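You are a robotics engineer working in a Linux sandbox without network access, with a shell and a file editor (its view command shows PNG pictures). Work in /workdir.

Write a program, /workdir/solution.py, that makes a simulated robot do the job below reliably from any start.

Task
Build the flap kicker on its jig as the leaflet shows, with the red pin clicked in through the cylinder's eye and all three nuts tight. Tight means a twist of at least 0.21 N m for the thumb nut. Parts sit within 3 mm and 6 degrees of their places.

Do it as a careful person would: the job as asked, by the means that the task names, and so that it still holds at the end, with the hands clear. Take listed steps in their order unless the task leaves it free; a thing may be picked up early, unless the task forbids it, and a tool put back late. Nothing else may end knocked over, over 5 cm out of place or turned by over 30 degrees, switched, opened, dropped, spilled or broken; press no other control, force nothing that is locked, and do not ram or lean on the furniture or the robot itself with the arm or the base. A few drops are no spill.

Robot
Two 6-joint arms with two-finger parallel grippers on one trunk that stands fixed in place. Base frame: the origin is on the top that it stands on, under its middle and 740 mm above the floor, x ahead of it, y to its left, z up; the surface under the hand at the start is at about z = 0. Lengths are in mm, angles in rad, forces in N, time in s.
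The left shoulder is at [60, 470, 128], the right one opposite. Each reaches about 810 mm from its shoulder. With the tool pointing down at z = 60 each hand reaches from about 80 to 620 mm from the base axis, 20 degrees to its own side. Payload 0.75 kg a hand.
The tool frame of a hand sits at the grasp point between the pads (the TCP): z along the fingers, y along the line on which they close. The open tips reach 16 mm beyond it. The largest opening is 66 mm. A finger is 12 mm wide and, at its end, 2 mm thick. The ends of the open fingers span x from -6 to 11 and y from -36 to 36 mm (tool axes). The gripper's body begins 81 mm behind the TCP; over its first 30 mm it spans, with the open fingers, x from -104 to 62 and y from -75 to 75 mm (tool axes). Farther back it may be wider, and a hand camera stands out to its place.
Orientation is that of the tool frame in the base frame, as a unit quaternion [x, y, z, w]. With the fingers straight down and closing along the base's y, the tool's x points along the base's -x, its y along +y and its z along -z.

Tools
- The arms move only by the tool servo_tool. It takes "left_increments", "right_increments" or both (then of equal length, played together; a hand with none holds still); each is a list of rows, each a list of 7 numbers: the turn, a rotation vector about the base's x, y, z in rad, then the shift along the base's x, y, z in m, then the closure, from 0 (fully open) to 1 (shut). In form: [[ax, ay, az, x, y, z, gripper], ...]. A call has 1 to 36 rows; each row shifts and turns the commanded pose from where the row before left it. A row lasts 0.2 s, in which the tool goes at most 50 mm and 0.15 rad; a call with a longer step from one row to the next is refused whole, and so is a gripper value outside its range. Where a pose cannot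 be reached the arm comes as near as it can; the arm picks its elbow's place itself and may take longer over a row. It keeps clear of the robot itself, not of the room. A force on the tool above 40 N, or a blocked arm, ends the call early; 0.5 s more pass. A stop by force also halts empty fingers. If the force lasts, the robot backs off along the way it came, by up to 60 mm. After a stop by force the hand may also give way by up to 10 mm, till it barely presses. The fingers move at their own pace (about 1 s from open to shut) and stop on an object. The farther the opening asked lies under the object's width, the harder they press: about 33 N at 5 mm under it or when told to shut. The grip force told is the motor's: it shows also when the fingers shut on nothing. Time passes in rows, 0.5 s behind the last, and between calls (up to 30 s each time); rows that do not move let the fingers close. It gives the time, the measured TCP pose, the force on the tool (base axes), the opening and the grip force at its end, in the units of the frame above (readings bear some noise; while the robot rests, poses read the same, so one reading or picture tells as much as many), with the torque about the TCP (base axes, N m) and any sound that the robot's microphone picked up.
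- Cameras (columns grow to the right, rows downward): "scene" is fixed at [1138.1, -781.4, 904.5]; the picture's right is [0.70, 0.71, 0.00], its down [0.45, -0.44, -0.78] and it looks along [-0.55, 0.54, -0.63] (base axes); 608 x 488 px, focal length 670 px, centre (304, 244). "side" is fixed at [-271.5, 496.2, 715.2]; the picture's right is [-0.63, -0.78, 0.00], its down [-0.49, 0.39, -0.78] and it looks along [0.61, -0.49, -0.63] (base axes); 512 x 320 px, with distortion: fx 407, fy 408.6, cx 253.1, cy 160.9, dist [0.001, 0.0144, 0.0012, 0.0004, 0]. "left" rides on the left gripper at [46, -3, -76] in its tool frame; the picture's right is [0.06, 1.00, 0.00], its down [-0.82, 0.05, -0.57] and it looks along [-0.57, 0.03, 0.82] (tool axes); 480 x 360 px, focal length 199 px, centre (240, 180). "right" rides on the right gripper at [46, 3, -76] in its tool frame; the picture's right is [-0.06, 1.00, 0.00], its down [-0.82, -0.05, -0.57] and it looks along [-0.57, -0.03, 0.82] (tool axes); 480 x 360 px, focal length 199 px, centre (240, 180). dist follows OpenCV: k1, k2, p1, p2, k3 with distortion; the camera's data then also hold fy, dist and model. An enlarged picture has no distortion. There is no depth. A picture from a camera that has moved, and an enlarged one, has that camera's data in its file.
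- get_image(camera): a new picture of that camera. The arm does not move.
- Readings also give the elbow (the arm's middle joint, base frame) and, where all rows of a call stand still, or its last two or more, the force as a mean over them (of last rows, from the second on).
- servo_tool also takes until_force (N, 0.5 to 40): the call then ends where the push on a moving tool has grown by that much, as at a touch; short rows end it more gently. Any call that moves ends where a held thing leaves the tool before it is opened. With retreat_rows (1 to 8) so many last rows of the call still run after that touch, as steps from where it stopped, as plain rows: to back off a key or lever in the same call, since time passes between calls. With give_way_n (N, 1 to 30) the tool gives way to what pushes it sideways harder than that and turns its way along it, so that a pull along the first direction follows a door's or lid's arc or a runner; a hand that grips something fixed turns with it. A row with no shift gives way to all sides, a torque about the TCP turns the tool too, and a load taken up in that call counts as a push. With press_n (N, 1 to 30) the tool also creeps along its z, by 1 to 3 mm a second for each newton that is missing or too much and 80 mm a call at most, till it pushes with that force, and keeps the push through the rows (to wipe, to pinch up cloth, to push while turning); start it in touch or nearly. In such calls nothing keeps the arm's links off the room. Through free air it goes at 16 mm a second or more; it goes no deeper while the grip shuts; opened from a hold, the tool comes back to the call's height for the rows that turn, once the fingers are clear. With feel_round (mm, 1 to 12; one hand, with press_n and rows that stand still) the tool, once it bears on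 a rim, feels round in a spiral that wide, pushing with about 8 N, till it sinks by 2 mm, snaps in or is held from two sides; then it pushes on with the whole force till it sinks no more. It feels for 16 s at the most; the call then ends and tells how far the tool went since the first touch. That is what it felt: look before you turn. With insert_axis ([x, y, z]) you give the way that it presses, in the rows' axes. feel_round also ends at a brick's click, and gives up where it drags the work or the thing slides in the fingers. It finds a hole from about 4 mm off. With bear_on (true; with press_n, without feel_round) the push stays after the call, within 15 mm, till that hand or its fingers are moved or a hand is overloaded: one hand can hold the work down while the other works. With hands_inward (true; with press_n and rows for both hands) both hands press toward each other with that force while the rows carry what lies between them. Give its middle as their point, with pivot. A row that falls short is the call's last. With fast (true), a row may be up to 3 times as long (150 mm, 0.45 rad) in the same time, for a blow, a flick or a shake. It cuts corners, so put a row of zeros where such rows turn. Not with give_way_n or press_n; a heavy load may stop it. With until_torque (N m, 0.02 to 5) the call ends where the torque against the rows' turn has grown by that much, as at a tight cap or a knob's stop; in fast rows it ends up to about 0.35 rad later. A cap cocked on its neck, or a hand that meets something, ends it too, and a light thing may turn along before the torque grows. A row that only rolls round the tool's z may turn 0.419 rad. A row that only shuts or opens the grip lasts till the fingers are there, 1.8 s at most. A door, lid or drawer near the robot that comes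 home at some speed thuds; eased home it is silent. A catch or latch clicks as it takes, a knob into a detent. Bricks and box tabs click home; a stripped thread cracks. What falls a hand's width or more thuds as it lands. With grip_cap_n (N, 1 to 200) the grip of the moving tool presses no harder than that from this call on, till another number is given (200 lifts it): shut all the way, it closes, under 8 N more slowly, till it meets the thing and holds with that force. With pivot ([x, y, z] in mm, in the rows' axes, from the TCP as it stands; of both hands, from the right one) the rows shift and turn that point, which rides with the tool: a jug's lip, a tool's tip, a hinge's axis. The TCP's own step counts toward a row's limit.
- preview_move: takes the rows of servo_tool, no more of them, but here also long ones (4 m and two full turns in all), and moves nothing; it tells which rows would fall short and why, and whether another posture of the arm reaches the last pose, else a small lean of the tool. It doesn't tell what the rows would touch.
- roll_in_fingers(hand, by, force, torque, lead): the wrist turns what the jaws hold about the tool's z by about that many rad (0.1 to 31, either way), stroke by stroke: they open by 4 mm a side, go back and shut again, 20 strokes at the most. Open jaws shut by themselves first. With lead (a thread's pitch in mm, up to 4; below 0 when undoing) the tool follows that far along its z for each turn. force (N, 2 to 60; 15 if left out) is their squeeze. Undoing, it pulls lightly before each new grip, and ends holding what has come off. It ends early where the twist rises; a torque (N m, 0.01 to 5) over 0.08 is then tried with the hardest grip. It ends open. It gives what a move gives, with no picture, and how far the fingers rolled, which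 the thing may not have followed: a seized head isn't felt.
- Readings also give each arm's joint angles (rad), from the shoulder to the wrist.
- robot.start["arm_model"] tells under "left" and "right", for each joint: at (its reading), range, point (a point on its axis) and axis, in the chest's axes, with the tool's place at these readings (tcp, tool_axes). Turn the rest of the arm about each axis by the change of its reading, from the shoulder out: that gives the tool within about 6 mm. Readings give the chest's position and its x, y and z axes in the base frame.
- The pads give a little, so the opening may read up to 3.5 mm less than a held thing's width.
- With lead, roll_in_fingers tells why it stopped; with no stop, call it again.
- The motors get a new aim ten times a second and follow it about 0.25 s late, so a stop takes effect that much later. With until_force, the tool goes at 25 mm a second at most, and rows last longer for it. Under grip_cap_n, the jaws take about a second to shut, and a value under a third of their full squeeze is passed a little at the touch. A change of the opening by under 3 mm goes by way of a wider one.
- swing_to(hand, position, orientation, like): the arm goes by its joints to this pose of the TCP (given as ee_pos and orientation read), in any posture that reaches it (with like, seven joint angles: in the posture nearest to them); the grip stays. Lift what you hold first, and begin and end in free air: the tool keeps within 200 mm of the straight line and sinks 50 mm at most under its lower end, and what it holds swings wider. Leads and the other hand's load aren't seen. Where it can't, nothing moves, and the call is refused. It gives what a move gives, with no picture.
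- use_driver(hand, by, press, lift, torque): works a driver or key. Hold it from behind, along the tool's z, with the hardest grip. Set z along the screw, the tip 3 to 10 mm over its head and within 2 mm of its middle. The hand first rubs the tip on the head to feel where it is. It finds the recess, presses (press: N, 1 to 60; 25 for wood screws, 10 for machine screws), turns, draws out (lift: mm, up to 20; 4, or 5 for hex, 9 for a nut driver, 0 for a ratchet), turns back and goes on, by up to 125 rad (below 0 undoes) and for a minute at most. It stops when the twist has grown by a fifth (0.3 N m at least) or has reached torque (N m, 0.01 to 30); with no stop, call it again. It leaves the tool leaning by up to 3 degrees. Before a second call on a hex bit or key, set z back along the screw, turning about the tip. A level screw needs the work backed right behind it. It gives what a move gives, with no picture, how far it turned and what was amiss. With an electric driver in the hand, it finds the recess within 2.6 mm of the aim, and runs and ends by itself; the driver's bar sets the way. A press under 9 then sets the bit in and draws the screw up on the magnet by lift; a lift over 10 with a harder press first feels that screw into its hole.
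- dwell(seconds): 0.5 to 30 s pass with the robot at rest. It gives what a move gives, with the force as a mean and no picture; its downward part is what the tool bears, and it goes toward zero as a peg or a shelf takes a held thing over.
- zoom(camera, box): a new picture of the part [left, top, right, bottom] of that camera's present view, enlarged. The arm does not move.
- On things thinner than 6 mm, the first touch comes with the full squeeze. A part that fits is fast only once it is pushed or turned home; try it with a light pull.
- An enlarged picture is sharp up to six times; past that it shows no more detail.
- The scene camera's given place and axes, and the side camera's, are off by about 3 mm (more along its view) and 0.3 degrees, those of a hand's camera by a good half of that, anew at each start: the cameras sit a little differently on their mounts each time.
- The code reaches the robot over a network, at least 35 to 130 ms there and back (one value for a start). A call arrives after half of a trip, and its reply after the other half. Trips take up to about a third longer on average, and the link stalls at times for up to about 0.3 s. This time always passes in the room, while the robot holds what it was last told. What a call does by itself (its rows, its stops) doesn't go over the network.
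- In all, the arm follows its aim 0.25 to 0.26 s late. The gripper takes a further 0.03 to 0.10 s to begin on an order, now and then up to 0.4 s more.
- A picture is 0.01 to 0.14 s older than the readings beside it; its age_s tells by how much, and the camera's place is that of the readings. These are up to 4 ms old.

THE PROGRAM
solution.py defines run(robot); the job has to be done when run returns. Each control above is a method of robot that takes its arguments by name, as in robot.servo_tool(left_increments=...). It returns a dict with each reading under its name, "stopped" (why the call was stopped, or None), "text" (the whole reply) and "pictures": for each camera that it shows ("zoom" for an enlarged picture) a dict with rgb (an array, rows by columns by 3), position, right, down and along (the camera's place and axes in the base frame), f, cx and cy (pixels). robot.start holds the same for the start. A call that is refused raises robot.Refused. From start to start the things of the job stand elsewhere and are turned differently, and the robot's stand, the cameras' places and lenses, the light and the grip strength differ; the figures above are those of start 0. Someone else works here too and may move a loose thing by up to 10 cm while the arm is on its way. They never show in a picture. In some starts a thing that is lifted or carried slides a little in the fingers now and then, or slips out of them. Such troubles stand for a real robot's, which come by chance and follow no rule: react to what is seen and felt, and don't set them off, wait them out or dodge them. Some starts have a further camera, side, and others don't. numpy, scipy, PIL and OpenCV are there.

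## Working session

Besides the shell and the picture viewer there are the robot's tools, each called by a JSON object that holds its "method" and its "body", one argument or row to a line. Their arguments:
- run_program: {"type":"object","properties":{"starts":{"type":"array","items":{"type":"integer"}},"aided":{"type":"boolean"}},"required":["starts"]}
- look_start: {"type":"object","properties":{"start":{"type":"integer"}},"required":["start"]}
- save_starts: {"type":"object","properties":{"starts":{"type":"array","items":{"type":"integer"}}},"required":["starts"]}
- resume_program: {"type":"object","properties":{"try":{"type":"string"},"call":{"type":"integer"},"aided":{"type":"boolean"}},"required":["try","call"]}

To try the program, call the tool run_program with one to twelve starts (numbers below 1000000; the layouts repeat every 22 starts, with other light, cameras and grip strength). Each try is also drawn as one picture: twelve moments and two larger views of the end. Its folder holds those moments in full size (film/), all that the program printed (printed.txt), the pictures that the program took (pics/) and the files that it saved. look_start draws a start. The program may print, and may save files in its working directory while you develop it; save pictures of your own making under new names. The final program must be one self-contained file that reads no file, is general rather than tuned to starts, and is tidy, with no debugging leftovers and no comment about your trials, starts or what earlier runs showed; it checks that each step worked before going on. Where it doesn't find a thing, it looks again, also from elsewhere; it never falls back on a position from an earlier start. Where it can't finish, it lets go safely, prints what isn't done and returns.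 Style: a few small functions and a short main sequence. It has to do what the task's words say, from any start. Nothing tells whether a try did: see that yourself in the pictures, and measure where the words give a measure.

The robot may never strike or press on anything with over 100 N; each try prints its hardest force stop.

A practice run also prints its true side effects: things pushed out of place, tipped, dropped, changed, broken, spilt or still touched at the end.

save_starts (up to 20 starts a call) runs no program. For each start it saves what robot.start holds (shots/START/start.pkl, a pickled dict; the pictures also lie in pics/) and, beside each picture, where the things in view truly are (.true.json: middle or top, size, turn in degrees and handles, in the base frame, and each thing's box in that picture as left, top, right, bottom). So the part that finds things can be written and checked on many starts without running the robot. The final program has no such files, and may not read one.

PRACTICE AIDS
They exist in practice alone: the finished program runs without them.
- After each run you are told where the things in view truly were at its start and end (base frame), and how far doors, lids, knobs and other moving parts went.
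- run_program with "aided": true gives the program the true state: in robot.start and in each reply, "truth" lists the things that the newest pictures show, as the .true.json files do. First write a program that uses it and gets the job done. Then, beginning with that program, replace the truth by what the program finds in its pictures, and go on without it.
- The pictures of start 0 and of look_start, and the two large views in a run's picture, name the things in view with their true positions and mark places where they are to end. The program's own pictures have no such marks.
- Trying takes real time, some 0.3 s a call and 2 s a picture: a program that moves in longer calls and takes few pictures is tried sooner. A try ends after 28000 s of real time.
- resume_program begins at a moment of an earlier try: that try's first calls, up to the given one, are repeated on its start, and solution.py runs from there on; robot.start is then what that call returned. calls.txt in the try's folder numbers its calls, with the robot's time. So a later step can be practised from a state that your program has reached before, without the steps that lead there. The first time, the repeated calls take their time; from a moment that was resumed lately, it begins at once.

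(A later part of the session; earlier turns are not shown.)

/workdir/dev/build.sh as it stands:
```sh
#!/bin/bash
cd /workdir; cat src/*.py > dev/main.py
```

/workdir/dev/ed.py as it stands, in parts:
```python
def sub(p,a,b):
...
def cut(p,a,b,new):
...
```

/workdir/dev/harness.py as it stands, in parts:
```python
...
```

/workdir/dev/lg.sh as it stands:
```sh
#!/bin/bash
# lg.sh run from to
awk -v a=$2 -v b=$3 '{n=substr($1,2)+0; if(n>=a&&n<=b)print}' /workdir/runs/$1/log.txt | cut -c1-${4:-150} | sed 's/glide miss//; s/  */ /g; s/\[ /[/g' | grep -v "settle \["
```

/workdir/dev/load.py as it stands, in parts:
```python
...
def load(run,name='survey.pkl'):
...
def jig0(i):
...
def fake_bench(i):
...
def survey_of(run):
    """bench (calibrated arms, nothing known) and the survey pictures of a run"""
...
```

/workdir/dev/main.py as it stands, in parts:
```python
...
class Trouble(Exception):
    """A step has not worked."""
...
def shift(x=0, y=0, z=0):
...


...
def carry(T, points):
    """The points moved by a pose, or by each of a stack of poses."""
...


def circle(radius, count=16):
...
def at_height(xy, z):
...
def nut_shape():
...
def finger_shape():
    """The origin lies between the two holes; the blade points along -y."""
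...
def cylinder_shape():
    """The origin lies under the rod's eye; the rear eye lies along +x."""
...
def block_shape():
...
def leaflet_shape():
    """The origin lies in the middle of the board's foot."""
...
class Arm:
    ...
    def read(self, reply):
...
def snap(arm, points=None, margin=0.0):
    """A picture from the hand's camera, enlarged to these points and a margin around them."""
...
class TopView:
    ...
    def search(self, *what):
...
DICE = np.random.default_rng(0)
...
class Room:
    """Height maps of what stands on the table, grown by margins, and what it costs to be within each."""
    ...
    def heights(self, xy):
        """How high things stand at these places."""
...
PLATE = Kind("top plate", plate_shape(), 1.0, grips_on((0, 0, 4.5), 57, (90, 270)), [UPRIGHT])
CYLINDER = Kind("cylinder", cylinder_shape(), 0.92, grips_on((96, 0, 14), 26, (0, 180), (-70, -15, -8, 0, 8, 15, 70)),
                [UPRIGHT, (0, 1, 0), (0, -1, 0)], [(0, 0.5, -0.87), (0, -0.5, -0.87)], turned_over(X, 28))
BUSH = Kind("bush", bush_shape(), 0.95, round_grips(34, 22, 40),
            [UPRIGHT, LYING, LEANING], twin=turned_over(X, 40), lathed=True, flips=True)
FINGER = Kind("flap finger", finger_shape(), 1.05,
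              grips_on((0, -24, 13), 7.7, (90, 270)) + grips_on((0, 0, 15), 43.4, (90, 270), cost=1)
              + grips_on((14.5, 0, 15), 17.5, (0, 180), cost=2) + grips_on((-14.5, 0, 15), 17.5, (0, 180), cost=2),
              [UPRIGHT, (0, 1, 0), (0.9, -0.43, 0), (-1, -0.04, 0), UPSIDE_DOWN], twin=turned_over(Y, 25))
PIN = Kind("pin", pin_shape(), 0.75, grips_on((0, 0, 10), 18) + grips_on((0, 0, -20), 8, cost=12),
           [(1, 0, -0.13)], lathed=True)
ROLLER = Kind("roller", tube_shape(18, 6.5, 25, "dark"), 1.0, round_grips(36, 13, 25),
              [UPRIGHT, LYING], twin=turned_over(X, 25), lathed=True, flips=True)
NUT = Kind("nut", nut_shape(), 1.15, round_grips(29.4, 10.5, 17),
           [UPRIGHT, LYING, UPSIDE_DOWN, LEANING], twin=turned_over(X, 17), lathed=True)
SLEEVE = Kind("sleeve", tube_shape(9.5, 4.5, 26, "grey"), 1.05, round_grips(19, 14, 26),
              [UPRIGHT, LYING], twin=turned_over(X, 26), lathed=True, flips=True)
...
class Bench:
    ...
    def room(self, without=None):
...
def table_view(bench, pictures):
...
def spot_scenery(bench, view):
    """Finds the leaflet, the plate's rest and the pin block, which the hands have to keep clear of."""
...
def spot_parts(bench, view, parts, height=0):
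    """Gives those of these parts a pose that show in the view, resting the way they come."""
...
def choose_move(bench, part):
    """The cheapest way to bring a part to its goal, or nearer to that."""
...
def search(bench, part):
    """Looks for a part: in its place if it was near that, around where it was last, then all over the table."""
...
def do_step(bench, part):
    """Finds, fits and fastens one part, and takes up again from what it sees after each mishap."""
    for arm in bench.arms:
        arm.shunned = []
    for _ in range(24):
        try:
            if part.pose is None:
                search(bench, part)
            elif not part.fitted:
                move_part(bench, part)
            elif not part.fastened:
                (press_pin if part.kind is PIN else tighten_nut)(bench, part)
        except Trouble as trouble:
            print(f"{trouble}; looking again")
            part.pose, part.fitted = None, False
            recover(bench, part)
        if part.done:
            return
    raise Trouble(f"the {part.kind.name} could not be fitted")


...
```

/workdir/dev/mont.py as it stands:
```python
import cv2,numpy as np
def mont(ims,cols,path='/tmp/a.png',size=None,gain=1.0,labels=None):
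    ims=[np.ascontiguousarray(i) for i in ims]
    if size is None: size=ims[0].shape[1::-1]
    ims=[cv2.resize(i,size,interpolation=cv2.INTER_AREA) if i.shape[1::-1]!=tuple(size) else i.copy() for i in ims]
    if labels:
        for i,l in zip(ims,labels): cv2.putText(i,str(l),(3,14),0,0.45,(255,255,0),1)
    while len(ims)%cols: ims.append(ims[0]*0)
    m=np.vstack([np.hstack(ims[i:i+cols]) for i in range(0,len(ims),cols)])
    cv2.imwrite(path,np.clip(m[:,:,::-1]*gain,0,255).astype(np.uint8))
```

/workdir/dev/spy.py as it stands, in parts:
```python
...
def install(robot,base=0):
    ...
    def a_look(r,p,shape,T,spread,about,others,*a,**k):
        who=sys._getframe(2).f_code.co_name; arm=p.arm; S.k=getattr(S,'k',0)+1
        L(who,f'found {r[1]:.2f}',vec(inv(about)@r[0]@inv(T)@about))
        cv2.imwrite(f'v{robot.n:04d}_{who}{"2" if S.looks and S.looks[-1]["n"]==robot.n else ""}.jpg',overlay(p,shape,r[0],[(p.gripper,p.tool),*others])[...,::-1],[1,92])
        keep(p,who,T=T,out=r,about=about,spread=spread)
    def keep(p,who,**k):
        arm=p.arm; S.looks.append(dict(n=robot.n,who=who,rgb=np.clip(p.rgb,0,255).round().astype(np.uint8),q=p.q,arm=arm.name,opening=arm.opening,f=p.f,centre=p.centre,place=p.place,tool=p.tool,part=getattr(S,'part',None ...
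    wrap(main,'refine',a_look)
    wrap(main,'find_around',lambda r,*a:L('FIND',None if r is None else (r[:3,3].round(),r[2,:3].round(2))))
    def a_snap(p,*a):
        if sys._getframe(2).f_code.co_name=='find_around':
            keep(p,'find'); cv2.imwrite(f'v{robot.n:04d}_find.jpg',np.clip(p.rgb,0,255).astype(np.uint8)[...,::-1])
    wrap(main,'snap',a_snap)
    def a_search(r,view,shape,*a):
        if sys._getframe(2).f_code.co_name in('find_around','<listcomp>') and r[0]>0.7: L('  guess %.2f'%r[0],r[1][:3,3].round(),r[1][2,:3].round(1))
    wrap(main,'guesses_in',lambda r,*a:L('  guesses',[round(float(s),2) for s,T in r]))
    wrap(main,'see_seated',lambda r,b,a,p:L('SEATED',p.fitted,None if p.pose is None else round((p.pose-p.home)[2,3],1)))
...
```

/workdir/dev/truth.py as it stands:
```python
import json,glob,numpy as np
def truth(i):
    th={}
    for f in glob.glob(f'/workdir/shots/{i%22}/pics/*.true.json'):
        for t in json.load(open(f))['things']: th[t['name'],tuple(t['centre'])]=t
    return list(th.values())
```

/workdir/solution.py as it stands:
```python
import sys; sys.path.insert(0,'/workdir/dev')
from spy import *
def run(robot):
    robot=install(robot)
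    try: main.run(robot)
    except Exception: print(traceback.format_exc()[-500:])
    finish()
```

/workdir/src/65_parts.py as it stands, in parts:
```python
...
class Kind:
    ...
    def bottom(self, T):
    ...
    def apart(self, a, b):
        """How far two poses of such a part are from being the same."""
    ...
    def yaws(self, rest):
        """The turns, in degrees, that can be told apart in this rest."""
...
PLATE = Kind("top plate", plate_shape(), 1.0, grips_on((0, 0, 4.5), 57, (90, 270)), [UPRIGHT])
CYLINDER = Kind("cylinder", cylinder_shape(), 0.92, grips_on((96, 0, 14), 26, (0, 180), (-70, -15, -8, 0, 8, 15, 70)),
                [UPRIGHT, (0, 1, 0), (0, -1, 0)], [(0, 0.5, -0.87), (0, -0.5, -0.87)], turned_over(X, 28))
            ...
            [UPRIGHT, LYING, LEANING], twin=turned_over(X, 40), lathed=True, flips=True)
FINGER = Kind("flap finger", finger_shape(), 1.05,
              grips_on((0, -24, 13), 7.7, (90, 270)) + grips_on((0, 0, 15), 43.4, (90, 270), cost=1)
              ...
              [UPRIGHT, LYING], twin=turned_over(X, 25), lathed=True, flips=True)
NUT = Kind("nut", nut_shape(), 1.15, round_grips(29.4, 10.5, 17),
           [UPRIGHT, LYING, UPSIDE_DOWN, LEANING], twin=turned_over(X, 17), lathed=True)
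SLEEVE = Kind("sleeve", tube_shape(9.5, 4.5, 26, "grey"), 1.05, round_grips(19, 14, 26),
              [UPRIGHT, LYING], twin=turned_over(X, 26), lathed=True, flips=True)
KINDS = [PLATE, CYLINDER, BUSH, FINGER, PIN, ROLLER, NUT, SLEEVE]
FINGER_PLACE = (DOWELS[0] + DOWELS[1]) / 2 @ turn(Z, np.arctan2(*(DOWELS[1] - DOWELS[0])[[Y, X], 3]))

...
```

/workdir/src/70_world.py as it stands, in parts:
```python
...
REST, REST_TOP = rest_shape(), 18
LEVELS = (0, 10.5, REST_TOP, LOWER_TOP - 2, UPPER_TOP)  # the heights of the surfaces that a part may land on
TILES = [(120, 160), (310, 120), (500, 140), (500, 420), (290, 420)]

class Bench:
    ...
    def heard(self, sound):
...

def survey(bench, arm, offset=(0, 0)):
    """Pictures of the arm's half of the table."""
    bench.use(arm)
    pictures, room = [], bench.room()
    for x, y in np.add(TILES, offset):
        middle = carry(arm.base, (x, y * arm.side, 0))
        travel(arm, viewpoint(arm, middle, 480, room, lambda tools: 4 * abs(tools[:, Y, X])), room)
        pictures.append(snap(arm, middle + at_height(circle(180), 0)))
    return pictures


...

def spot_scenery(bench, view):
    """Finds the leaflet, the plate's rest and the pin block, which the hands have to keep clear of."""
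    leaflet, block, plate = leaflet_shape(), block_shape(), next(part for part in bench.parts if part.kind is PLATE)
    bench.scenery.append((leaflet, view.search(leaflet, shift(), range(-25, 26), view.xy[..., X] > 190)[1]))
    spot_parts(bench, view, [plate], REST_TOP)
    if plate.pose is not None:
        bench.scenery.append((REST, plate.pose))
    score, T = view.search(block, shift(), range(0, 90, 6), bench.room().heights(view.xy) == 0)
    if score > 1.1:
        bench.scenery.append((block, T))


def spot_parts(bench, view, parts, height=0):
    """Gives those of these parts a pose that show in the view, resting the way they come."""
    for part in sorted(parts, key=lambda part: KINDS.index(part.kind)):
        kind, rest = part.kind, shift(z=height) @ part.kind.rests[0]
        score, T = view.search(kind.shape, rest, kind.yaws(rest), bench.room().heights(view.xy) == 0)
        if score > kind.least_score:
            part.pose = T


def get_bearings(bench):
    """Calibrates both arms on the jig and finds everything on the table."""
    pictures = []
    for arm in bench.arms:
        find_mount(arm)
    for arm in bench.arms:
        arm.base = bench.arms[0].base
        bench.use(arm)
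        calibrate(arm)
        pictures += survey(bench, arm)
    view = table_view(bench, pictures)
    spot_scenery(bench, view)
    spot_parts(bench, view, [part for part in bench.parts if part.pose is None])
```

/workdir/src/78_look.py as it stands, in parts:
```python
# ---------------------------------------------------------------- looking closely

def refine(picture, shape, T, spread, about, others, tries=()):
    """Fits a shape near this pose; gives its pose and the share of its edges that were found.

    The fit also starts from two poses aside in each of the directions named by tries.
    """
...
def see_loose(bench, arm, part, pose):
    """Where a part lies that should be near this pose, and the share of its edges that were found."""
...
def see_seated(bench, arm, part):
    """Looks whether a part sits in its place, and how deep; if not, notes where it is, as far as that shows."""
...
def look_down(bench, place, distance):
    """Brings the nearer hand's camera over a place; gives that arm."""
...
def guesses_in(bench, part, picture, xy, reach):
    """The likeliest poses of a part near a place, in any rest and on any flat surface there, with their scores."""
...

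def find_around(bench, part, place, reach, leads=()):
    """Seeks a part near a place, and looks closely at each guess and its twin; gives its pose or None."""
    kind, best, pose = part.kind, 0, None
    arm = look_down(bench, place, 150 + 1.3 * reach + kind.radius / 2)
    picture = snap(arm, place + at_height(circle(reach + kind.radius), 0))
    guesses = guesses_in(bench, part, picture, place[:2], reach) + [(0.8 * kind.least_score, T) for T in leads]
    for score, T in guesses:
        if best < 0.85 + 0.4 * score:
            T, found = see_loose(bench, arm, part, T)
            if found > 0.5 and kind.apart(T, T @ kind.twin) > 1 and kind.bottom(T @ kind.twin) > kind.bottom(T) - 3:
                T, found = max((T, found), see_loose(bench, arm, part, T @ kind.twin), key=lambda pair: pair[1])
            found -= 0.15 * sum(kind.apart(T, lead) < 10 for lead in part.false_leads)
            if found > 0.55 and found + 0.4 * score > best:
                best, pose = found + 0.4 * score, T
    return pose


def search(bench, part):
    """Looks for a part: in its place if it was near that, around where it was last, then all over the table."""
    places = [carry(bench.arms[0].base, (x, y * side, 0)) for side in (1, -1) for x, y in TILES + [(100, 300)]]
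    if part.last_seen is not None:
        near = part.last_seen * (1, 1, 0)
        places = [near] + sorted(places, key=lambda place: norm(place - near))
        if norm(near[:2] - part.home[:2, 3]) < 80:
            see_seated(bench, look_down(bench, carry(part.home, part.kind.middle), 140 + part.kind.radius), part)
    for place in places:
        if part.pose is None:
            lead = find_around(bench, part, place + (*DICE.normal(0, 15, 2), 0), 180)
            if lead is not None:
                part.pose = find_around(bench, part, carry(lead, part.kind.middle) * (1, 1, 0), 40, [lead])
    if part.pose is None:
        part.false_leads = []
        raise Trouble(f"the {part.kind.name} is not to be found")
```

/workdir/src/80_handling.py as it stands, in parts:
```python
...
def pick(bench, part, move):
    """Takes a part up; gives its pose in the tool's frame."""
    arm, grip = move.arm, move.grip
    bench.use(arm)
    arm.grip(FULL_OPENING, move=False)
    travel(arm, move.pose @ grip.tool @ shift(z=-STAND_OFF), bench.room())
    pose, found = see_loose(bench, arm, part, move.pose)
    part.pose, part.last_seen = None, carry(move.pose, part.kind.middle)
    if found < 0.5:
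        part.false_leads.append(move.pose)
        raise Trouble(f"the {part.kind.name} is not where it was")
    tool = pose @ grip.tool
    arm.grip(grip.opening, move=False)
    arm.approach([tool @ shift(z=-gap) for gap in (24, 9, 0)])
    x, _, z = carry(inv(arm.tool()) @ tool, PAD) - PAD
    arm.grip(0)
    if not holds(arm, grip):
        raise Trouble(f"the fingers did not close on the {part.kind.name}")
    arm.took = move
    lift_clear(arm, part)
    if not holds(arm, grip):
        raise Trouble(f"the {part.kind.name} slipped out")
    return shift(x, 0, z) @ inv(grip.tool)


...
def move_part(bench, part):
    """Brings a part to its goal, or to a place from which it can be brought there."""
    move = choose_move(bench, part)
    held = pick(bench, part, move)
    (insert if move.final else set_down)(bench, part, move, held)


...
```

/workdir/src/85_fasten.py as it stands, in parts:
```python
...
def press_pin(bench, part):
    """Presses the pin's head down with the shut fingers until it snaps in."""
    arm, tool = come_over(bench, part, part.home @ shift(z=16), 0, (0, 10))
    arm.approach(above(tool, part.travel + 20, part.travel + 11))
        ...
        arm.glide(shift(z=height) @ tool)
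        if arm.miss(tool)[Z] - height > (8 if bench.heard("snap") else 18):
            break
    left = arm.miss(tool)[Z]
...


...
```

```bash
cd /workdir; cat > dev/t_cross.py <<'E'
exec(open('/workdir/dev/load.py').read())
import glob,collections
runs=[r.split('/')[-1] for a in sys.argv[2:] for r in sorted(glob.glob('/workdir/runs/'+a))]
D=collections.defaultdict(list)
for run in runs:
    i=int(run.split('start')[1]); b,P=survey_of(run); v=table_view(b,P); f=fake_bench(i%22); spot_scenery(b,v); free=b.room().heights(v.xy)==0
    spot_parts(b,v,[p for p in b.parts if p.kind in(CYLINDER,FINGER,PIN)]); free2=b.room().heights(v.xy)==0
    for kind in (BUSH,ROLLER,NUT,SLEEVE):
        rest=free2.copy()
        for q in f.parts:
            if q.pose is None or q.kind is PLATE: continue
            near=norm(v.xy-carry(q.pose,q.kind.middle)[:2],axis=-1)<q.kind.radius+5
            if q.kind in(BUSH,ROLLER,NUT,SLEEVE): rest&=~near
            else: near&=Room([(q.kind.shape,q.pose)]).heights(v.xy)>0
            D[kind.name,q.kind.name].append(v.search(kind.shape,kind.rests[0],[0],near&free)[0])
        D[kind.name,'nothing'].append(v.search(kind.shape,kind.rests[0],[0],rest)[0])
pickle.dump(dict(D),open(sys.argv[1],'wb'))
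E
export OMP_NUM_THREADS=1; (python3 dev/t_cross.py /tmp/c0.pkl '028_*' '032_start2[23]' '027_*' &); python3 dev/t_cross.py /tmp/c1.pkl '032_start2[4-9]' '032_start3*' '025_*'; sleep 12; python3 - <<'E'
import pickle,numpy as np
A,B=[pickle.load(open(f'/tmp/c{k}.pkl','rb')) for k in (0,1)]
for k in A:
    v=np.sort(A[k]+B[k]); print(k,len(v),'low',v[:4].round(2) if k[0]==k[1] else '', 'high',v[-4:].round(2))
E
```

```text
('bush', 'bush') 32 low [1.18 1.21 1.21 1.21] high [1.31 1.31 1.32 1.33]
('bush', 'sleeve') 64 low  high [0.64 0.65 0.65 0.66]
('bush', 'roller') 32 low  high [0.59 0.63 0.63 0.65]
('bush', 'flap finger') 32 low  high [0.39 0.4  0.4  0.41]
('bush', 'cylinder') 32 low  high [0.59 0.6  0.62 0.63]
('bush', 'pin') 32 low  high [0.43 0.45 0.46 0.47]
('bush', 'nut') 96 low  high [0.63 0.63 0.64 0.66]
('bush', 'nothing') 32 low  high [0.42 0.46 0.53 0.59]
('roller', 'bush') 32 low  high [0.92 0.92 0.94 0.94]
('roller', 'sleeve') 64 low  high [0.52 0.53 0.55 0.55]
('roller', 'roller') 32 low [1.26 1.28 1.29 1.29] high [1.36 1.36 1.37 1.37]
('roller', 'flap finger') 32 low  high [0.55 0.56 0.57 0.63]
('roller', 'cylinder') 32 low  high [0.67 0.67 0.68 0.71]
('roller', 'pin') 32 low  high [0.46 0.48 0.49 0.52]
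('roller', 'nut') 96 low  high [0.8  0.81 0.83 0.85]
('roller', 'nothing') 32 low  high [0.71 0.73 0.73 0.79]
('nut', 'bush') 32 low  high [0.75 0.78 0.79 0.8 ]
('nut', 'sleeve') 64 low  high [1.09 1.12 1.15 1.17]
('nut', 'roller') 32 low  high [0.52 0.53 0.53 0.58]
('nut', 'flap finger') 32 low  high [0.88 0.89 0.9  0.9 ]
('nut', 'cylinder') 32 low  high [1.19 1.22 1.22 1.27]
('nut', 'pin') 32 low  high [0.7  0.71 0.73 0.74]
('nut', 'nut') 96 low [0.9  1.06 1.18 1.18] high [1.46 1.46 1.46 1.47]
('nut', 'nothing') 32 low  high [0.76 0.76 0.76 0.78]
('sleeve', 'bush') 32 low  high [0.74 0.75 0.77 0.79]
('sleeve', 'sleeve') 64 low [1.01 1.24 1.24 1.24] high [1.45 1.45 1.45 1.45]
('sleeve', 'roller') 32 low  high [0.66 0.66 0.68 0.68]
('sleeve', 'flap finger') 32 low  high [1.17 1.17 1.18 1.2 ]
('sleeve', 'cylinder') 32 low  high [1.37 1.41 1.41 1.43]
('sleeve', 'pin') 32 low  high [0.75 0.76 0.79 0.81]
('sleeve', 'nut') 96 low  high [1.14 1.14 1.15 1.15]
('sleeve', 'nothing') 32 low  high [0.81 0.83 0.84 0.91]
```

```bash
cd /workdir; python3 - <<'E'
exec(open('/workdir/dev/ed.py').read())
sub('70_world.py','TILES = [(120, 160), (310, 120), (500, 140), (500, 420), (290, 420)]','TILES = [(80, 290), (120, 110), (310, 120), (500, 140), (500, 420), (290, 420)]')
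sub('70_world.py','def survey(bench, arm, offset=(0, 0)):','def survey(bench, arm):')
sub('70_world.py','np.add(TILES, offset)','TILES')
cut('70_world.py','def spot_scenery(','def get_bearings','''def spot_scenery(bench, view):
    """Finds the leaflet, the plate on its rest and the pin block, which the hands have to keep clear of."""
    leaflet, block = leaflet_shape(), block_shape()
    bench.scenery.append((leaflet, view.search(leaflet, shift(), range(-25, 26), view.xy[..., X] > 190)[1]))
    spot_parts(bench, view, [PLATE], REST_TOP)
    bench.scenery += [(REST, part.pose) for part in bench.parts if part.kind is PLATE and part.pose is not None]
    score, T = view.search(block, shift(), range(0, 90, 6), bench.room().heights(view.xy) == 0)
    if score > 1.1:
        bench.scenery.append((block, T))


def spot_parts(bench, view, kinds, height=0):
    """Gives poses to the parts of these kinds that rest in the view the way they come, the best matches first."""
    while True:
        free, matches = bench.room().heights(view.xy) == 0, []
        for kind, part in {part.kind: part for part in bench.parts if part.pose is None and part.kind in kinds}.items():
            score, T = view.search(kind.shape, shift(z=height) @ kind.rests[0], kind.yaws(kind.rests[0]), free)
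            if score > kind.least_score:
                matches.append((score, T, part))
        if not matches:
            return
        _, T, part = max(matches, key=lambda match: match[0])
        part.pose = T


''')
sub('70_world.py','''    spot_parts(bench, view, [part for part in bench.parts if part.pose is None])
''','''    for kinds in ([CYLINDER], [FINGER], [PIN], [BUSH, ROLLER, NUT, SLEEVE]):
        spot_parts(bench, view, kinds)
''')
sub('65_parts.py','KINDS = [PLATE, CYLINDER, BUSH, FINGER, PIN, ROLLER, NUT, SLEEVE]\n','')
sub('65_parts.py','cylinder_shape(), 0.92,','cylinder_shape(), 0.85,')
sub('65_parts.py','finger_shape(), 1.05,','finger_shape(), 1.0,')
sub('65_parts.py','nut_shape(), 1.15,','nut_shape(), 1.0,')
sub('65_parts.py','"grey"), 1.05,','"grey"), 0.97,')
cut('78_look.py','def find_around(',None,'''def find_around(bench, part, place, reach, leads=()):
    """Seeks a part near a place, and looks closely at each guess and its twin; gives the best merit and pose."""
    kind, merit, pose = part.kind, 0, None
    arm = look_down(bench, place, 150 + 1.3 * reach + kind.radius / 2)
    picture = snap(arm, place + at_height(circle(reach + kind.radius), 0))
    guesses = guesses_in(bench, part, picture, place[:2], reach) + [(0.8 * kind.least_score, T) for T in leads]
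    for score, T in guesses:
        if merit < 0.85 + 0.4 * score:
            T, found = see_loose(bench, arm, part, T)
            if found > 0.5 and kind.apart(T, T @ kind.twin) > 1 and kind.bottom(T @ kind.twin) > kind.bottom(T) - 3:
                T, found = max((T, found), see_loose(bench, arm, part, T @ kind.twin), key=lambda pair: pair[1])
            found -= 0.15 * sum(kind.apart(T, lead) < 10 for lead in part.false_leads)
            if found > 0.55 and found + 0.4 * score > merit:
                merit, pose = found + 0.4 * score, T
    return merit, pose


def sweep(bench, part, places):
    """Looks for a part at one place after another until it is sure of it; gives the likeliest pose, or None."""
    finds = [(0, None)]
    for place in places:
        _, lead = find_around(bench, part, place + (*DICE.normal(0, 15, 2), 0), 180)
        if lead is not None:
            finds.append(find_around(bench, part, carry(lead, part.kind.middle) * (1, 1, 0), 40, [lead]))
            if finds[-1][0] > SURE_MERIT:
                break
    return max(finds, key=lambda find: find[0])[1]


def search(bench, part):
    """Looks for a part: in its place if it was near that, around where it was last, then all over the table."""
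    places = [carry(bench.arms[0].base, (x, y * side, 0)) for side in (1, -1) for x, y in TILES]
    if part.last_seen is not None:
        near = part.last_seen * (1, 1, 0)
        places = [near] + sorted(places, key=lambda place: norm(place - near))
        if norm(near[:2] - part.home[:2, 3]) < 80:
            see_seated(bench, look_down(bench, carry(part.home, part.kind.middle), 140 + part.kind.radius), part)
    if part.pose is None:
        part.pose = sweep(bench, part, places)
    if part.pose is None:
        part.false_leads = []
        raise Trouble(f"the {part.kind.name} is not to be found")


''')
sub('78_look.py','''# ---------------------------------------------------------------- looking closely

''','''# ---------------------------------------------------------------- looking closely

SURE_MERIT = 1.15  # a find of less merit may be a look-alike


''')
sub('80_handling.py','''        part.false_leads.append(move.pose)
''','')
sub('80_handling.py','''    arm.took = move
''','''    arm.took, part.false_leads = move, []
''')
sub('80_handling.py','''    move = choose_move(bench, part)
''','''    part.false_leads.append(part.pose)  # until the fingers have closed on it
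    move = choose_move(bench, part)
''')
sub('85_fasten.py','(8 if bench.heard("snap") else 18)','(13 if bench.heard("snap") else 18)')
E
sed -i "s/wrap(main,'find_around',lambda r,\*a:L('FIND',None if r is None else (r\[:3,3\].round(),r\[2,:3\].round(2))))/wrap(main,'find_around',lambda r,*a:L('FIND',None if r[1] is None else (round(float(r[0]),2),r[1][:3,3].round(),r[1][2,:3].round(2))))/" dev/spy.py; grep -n "find_around'," dev/spy.py | cut -c1-160; dev/build.sh; awk 'length>120{print FILENAME": "FNR": "length}' src/*.py
cat > dev/t_spot2.py <<'E'
exec(open('/workdir/dev/load.py').read())
import glob
runs=[r.split('/')[-1] for a in sys.argv[1:] for r in sorted(glob.glob('/workdir/runs/'+a))]
for run in runs:
    i=int(run.split('start')[1]); b,P=survey_of(run); t0=time.time(); v=table_view(b,P); f=fake_bench(i%22); spot_scenery(b,v); s=''
    for kinds in ([CYLINDER], [FINGER], [PIN], [BUSH, ROLLER, NUT, SLEEVE]): spot_parts(b,v,kinds)
    for p in b.parts:
        if p.pose is None: s+=f' {p.kind.name}:None'; continue
        d=[norm(carry(p.pose,p.kind.middle)[:2]-carry(q.pose,q.kind.middle)[:2]) for q in f.parts if q.kind is p.kind and q.pose is not None]
        if not d or min(d)>(25 if p.kind is PIN else 12): s+=f' {p.kind.name}:{(p.pose[:2,3]+jig0(i)).round()}'
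    print(i,s,round(time.time()-t0),end=' | ',flush=True)
E
export OMP_NUM_THREADS=1; (python3 dev/t_spot2.py '028_*' '032_start2[23]' '027_*' > /tmp/s0.txt 2>&1 &); python3 dev/t_spot2.py '032_start2[4-9]' '032_start3*' '025_*'; sleep 12; cat /tmp/s0.txt
```

```text
32:    wrap(main,'find_around',lambda r,*a:L('FIND',None if r[1] is None else (round(float(r[0]),2),r[1][:3,3].round(),r[1][2,:3].round(2))))
38:        if sys._getframe(2).f_code.co_name in('find_around','<listcomp>') and r[0]>0.7: L('  guess %.2f'%r[0],r[1][:3,3].round(),r[1][2,:3].round(1))
24  21 | 25  20 | 26  21 | 27  20 | 28  20 | 29  20 | 30  20 | 31  20 | 32  20 | 33  20 | 12  19 | 13  20 | 14  20 | 15  20 | 16  21 | 18  20 | 34  21 | 35  20 | 36  20 | 37  19 | 38  19 | 39  19 | 40  19 | 41  19 | 22  19 | 23  19 | 1  nut:None 19 | 13  19 | 14  19 | 17  20 | 18  21 | 19  21 | 
```

```bash
cd /workdir; cp dev/lab.py solution.py
```

```text
(no output)
```

{"method": "run_program", "body": {
  "starts": [45,47,52,54,56,60],
  "aided": true
}}

```text
start 45: the program ran to its end; ended at 1816 s after 1152 calls; force stops 0; side effects: none; picture: runs/033_start45/film.png
truly, at the start (base frame, mm): spacer sleeve middle [237.0, -519.0, 13.0], turned -155.0 degrees; spacer sleeve middle [277.0, -392.0, 13.0], turned -18.0 degrees; pivot bush middle [101.0, -145.0, 20.0], turned -73.0 degrees; flap finger middle [416.0, -138.0, 13.0], turned -3.0 degrees; nose roller middle [162.0, -242.0, 12.0], turned -23.0 degrees; air cylinder middle [379.0, -374.0, 18.0], turned 67.0 degrees; cheek plate middle [307.0, 147.0, 22.0], turned -13.0 degrees; lock pin middle [419.0, 314.0, 7.0], turned 158.0 degrees; thumb nut middle [527.0, 226.0, 9.0], turned -133.0 degrees; thumb nut middle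 [123.0, -14.0, 9.0], turned 49.0 degrees; thumb nut middle [9.0, 292.0, 9.0], turned 20.0 degrees; plywood rest middle [307.0, 150.0, 9.0], turned -103.0 degrees; leaflet middle [604.0, -31.0, 133.0], turned -88.0 degrees; pin block middle [200.0, 285.0, 17.0], turned -90.0 degrees
truly, at the end (base frame, mm): spacer sleeve middle [238.0, -24.0, 43.0], turned -138.0 degrees; spacer sleeve middle [215.0, -128.0, 43.0], turned 24.0 degrees; pivot bush middle [257.0, 22.0, 43.0], turned 57.0 degrees; flap finger middle [206.0, -185.0, 43.0], turned -70.0 degrees; nose roller middle [251.0, -226.0, 42.0], turned 148.0 degrees; air cylinder middle [287.0, -107.0, 47.0], turned -28.0 degrees; cheek plate middle [233.0, -100.0, 60.0], turned -90.0 degrees; lock pin middle [218.0, -70.0, 49.0], turned 118.0 degrees; thumb nut middle [237.0, -24.0, 80.0], turned 164.0 degrees; thumb nut middle [250.0, -226.0, 80.0], turned 18.0 degrees; thumb nut middle [215.0, -128.0, 80.0], turned 119.0 degrees; pin block middle [200.0, 285.0, 17.0], turned -90.0 degrees; plywood rest middle [307.0, 150.0, 9.0], turned -103.0 degrees
The flap kicker is built.
calls 1152 t 1815.9

start 47: the program ran to its end; ended at 1245 s after 665 calls; force stops 0; side effects: none; picture: runs/033_start47/film.png
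truly, at the start (base frame, mm): spacer sleeve middle [146.0, 21.0, 13.0], turned -172.0 degrees; spacer sleeve middle [58.0, -276.0, 13.0], turned 93.0 degrees; pivot bush middle [181.0, -73.0, 20.0], turned 18.0 degrees; flap finger middle [142.0, 105.0, 13.0], turned -104.0 degrees; nose roller middle [181.0, -288.0, 12.0], turned -143.0 degrees; air cylinder middle [373.0, -212.0, 18.0], turned -90.0 degrees; cheek plate middle [386.0, 273.0, 22.0], turned 0.0 degrees; lock pin middle [319.0, 444.0, 7.0], turned 152.0 degrees; thumb nut middle [107.0, 189.0, 9.0], turned -151.0 degrees; thumb nut middle [206.0, 178.0, 9.0], turned -29.0 degrees; thumb nut middle [483.0, 143.0, 9.0], turned 161.0 degrees; plywood rest middle [386.0, 276.0, 9.0], turned -90.0 degrees; leaflet middle [651.0, -22.0, 133.0], turned -83.0 degrees; pin block middle [250.0, 435.0, 17.0], turned -90.0 degrees
truly, at the end (base frame, mm): spacer sleeve middle [287.0, 126.0, 43.0], turned -69.0 degrees; spacer sleeve middle [265.0, 22.0, 43.0], turned 59.0 degrees; pivot bush middle [307.0, 172.0, 43.0], turned -16.0 degrees; flap finger middle [256.0, -36.0, 43.0], turned -71.0 degrees; nose roller middle [300.0, -76.0, 42.0], turned 165.0 degrees; air cylinder middle [336.0, 44.0, 47.0], turned -28.0 degrees; cheek plate middle [282.0, 50.0, 60.0], turned -90.0 degrees; lock pin middle [268.0, 80.0, 49.0], turned 104.0 degrees; thumb nut middle [287.0, 126.0, 80.0], turned -116.0 degrees; thumb nut middle [265.0, 22.0, 80.0], turned -64.0 degrees; thumb nut middle [300.0, -76.0, 80.0], turned 116.0 degrees; pin block middle [250.0, 435.0, 17.0], turned -90.0 degrees; plywood rest middle [386.0, 276.0, 9.0], turned -90.0 degrees
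The flap kicker is built.
calls 665 t 1245.3

start 52: the program ran to its end; ended at 1185 s after 683 calls; force stops 0; side effects: none; picture: runs/033_start52/film.png
truly, at the start (base frame, mm): spacer sleeve middle [448.0, -152.0, 13.0], turned -164.0 degrees; spacer sleeve middle [372.0, -276.0, 13.0], turned -113.0 degrees; pivot bush middle [272.0, -431.0, 20.0], turned 23.0 degrees; flap finger middle [458.0, -338.0, 13.0], turned -102.0 degrees; nose roller middle [71.0, -320.0, 12.0], turned -155.0 degrees; air cylinder middle [190.0, -119.0, 18.0], turned 111.0 degrees; cheek plate middle [239.0, 170.0, 22.0], turned 18.0 degrees; lock pin middle [496.0, 90.0, 7.0], turned -146.0 degrees; thumb nut middle [466.0, 271.0, 9.0], turned -170.0 degrees; thumb nut middle [149.0, 343.0, 9.0], turned -109.0 degrees; thumb nut middle [619.0, 254.0, 9.0], turned -95.0 degrees; plywood rest middle [238.0, 173.0, 9.0], turned -72.0 degrees; pin block middle [250.0, 335.0, 17.0], turned -90.0 degrees; leaflet middle [670.0, -95.0, 133.0], turned -88.0 degrees
truly, at the end (base frame, mm): spacer sleeve middle [265.0, -78.0, 43.0], turned -117.0 degrees; spacer sleeve middle [288.0, 26.0, 43.0], turned 127.0 degrees; pivot bush middle [307.0, 72.0, 43.0], turned 158.0 degrees; flap finger middle [256.0, -136.0, 43.0], turned -70.0 degrees; nose roller middle [300.0, -176.0, 42.0], turned 150.0 degrees; air cylinder middle [336.0, -57.0, 47.0], turned -28.0 degrees; cheek plate middle [282.0, -50.0, 60.0], turned -90.0 degrees; lock pin middle [268.0, -20.0, 49.0], turned -113.0 degrees; thumb nut middle [300.0, -176.0, 80.0], turned -152.0 degrees; thumb nut middle [265.0, -78.0, 80.0], turned 143.0 degrees; thumb nut middle [287.0, 26.0, 80.0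], turned -126.0 degrees; pin block middle [250.0, 335.0, 17.0], turned -90.0 degrees; plywood rest middle [238.0, 173.0, 9.0], turned -72.0 degrees
The flap kicker is built.
calls 683 t 1185.2

start 54: the program ran to its end; ended at 1540 s after 744 calls; force stops 0; side effects: none; picture: runs/033_start54/film.png
truly, at the start (base frame, mm): spacer sleeve middle [101.0, 18.0, 13.0], turned 41.0 degrees; spacer sleeve middle [237.0, -212.0, 13.0], turned -172.0 degrees; pivot bush middle [483.0, -205.0, 20.0], turned 100.0 degrees; flap finger middle [165.0, -197.0, 13.0], turned -33.0 degrees; nose roller middle [452.0, -32.0, 12.0], turned 146.0 degrees; air cylinder middle [377.0, -328.0, 18.0], turned 95.0 degrees; cheek plate middle [234.0, 269.0, 22.0], turned 3.0 degrees; lock pin middle [359.0, 510.0, 7.0], turned 166.0 degrees; thumb nut middle [184.0, 42.0, 9.0], turned 93.0 degrees; thumb nut middle [523.0, 10.0, 9.0], turned 145.0 degrees; thumb nut middle [512.0, 125.0, 9.0], turned 5.0 degrees; plywood rest middle [234.0, 272.0, 9.0], turned -87.0 degrees; pin block middle [250.0, 435.0, 17.0], turned -90.0 degrees; leaflet middle [671.0, 77.0, 133.0], turned -89.0 degrees
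truly, at the end (base frame, mm): spacer sleeve middle [287.0, 126.0, 43.0], turned -22.0 degrees; spacer sleeve middle [265.0, 22.0, 43.0], turned -33.0 degrees; pivot bush middle [307.0, 172.0, 43.0], turned 86.0 degrees; flap finger middle [255.0, -35.0, 43.0], turned -71.0 degrees; nose roller middle [300.0, -76.0, 42.0], turned 97.0 degrees; air cylinder middle [337.0, 43.0, 47.0], turned -28.0 degrees; cheek plate middle [282.0, 50.0, 60.0], turned -90.0 degrees; lock pin middle [268.0, 80.0, 49.0], turned -17.0 degrees; thumb nut middle [265.0, 22.0, 80.0], turned -114.0 degrees; thumb nut middle [287.0, 126.0, 80.0], turned 120.0 degrees; thumb nut middle [300.0, -76.0, 80.0], turned -79.0 degrees; pin block middle [250.0, 435.0, 17.0], turned -90.0 degrees; plywood rest middle [234.0, 272.0, 9.0], turned -87.0 degrees
The flap kicker is built.
calls 744 t 1539.9

start 56: the program ran to its end; ended at 1133 s after 637 calls; force stops 0; side effects: none; picture: runs/033_start56/film.png
truly, at the start (base frame, mm): spacer sleeve middle [458.0, -175.0, 13.0], turned -137.0 degrees; spacer sleeve middle [153.0, -80.0, 13.0], turned 159.0 degrees; pivot bush middle [392.0, -171.0, 20.0], turned -69.0 degrees; flap finger middle [475.0, 117.0, 13.0], turned -171.0 degrees; nose roller middle [344.0, -401.0, 12.0], turned 15.0 degrees; air cylinder middle [402.0, -329.0, 18.0], turned 4.0 degrees; cheek plate middle [272.0, 305.0, 22.0], turned 13.0 degrees; lock pin middle [150.0, 151.0, 7.0], turned -18.0 degrees; thumb nut middle [271.0, 507.0, 9.0], turned -12.0 degrees; thumb nut middle [410.0, 538.0, 9.0], turned 40.0 degrees; thumb nut middle [485.0, 403.0, 9.0], turned 105.0 degrees; plywood rest middle [271.0, 308.0, 9.0], turned -77.0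 degrees; pin block middle [250.0, 435.0, 17.0], turned -90.0 degrees; leaflet middle [662.0, 161.0, 133.0], turned -96.0 degrees
truly, at the end (base frame, mm): spacer sleeve middle [288.0, 125.0, 43.0], turned -180.0 degrees; pivot bush middle [307.0, 172.0, 43.0], turned -145.0 degrees; flap finger middle [256.0, -36.0, 43.0], turned -70.0 degrees; nose roller middle [301.0, -76.0, 42.0], turned 8.0 degrees; air cylinder middle [337.0, 44.0, 47.0], turned -28.0 degrees; cheek plate middle [282.0, 50.0, 60.0], turned -90.0 degrees; lock pin middle [268.0, 80.0, 49.0], turned 87.0 degrees; thumb nut middle [265.0, 22.0, 80.0], turned -163.0 degrees; thumb nut middle [287.0, 126.0, 80.0], turned -82.0 degrees; thumb nut middle [300.0, -76.0, 80.0], turned 122.0 degrees; pin block middle [250.0, 435.0, 17.0], turned -90.0 degrees; plywood rest middle [271.0, 308.0, 9.0], turned -77.0 degrees
The flap kicker is built.
calls 637 t 1133.3

start 60: the program ran to its end; ended at 1444 s after 688 calls; force stops 0; side effects: none; picture: runs/033_start60/film.png
truly, at the start (base frame, mm): spacer sleeve middle [302.0, -287.0, 13.0], turned 12.0 degrees; spacer sleeve middle [141.0, -116.0, 13.0], turned 109.0 degrees; pivot bush middle [314.0, -402.0, 20.0], turned -72.0 degrees; flap finger middle [429.0, -157.0, 13.0], turned -123.0 degrees; nose roller middle [251.0, -438.0, 12.0], turned -4.0 degrees; air cylinder middle [434.0, -304.0, 18.0], turned -121.0 degrees; cheek plate middle [298.0, 130.0, 22.0], turned -10.0 degrees; lock pin middle [364.0, 260.0, 7.0], turned -162.0 degrees; thumb nut middle [194.0, 359.0, 9.0], turned 43.0 degrees; thumb nut middle [469.0, 297.0, 9.0], turned 142.0 degrees; thumb nut middle [128.0, 251.0, 9.0],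 turned 142.0 degrees; plywood rest middle [299.0, 133.0, 9.0], turned -100.0 degrees; pin block middle [200.0, 285.0, 17.0], turned -90.0 degrees; leaflet middle [623.0, -46.0, 133.0], turned -87.0 degrees
truly, at the end (base frame, mm): spacer sleeve middle [215.0, -128.0, 43.0], turned -176.0 degrees; spacer sleeve middle [238.0, -23.0, 43.0], turned -49.0 degrees; pivot bush middle [257.0, 22.0, 43.0], turned -120.0 degrees; flap finger middle [206.0, -185.0, 43.0], turned -70.0 degrees; nose roller middle [250.0, -226.0, 42.0], turned -84.0 degrees; air cylinder middle [287.0, -106.0, 47.0], turned -28.0 degrees; cheek plate middle [232.0, -100.0, 60.0], turned -90.0 degrees; lock pin middle [218.0, -70.0, 49.0], turned -66.0 degrees; thumb nut middle [250.0, -226.0, 80.0], turned 116.0 degrees; thumb nut middle [237.0, -24.0, 80.0], turned 95.0 degrees; thumb nut middle [215.0, -128.0, 80.0], turned 25.0 degrees; pin block middle [200.0, 285.0, 17.0], turned -90.0 degrees; plywood rest middle [299.0, 133.0, 9.0], turned -100.0 degrees
The flap kicker is built.
calls 688 t 1443.8
```

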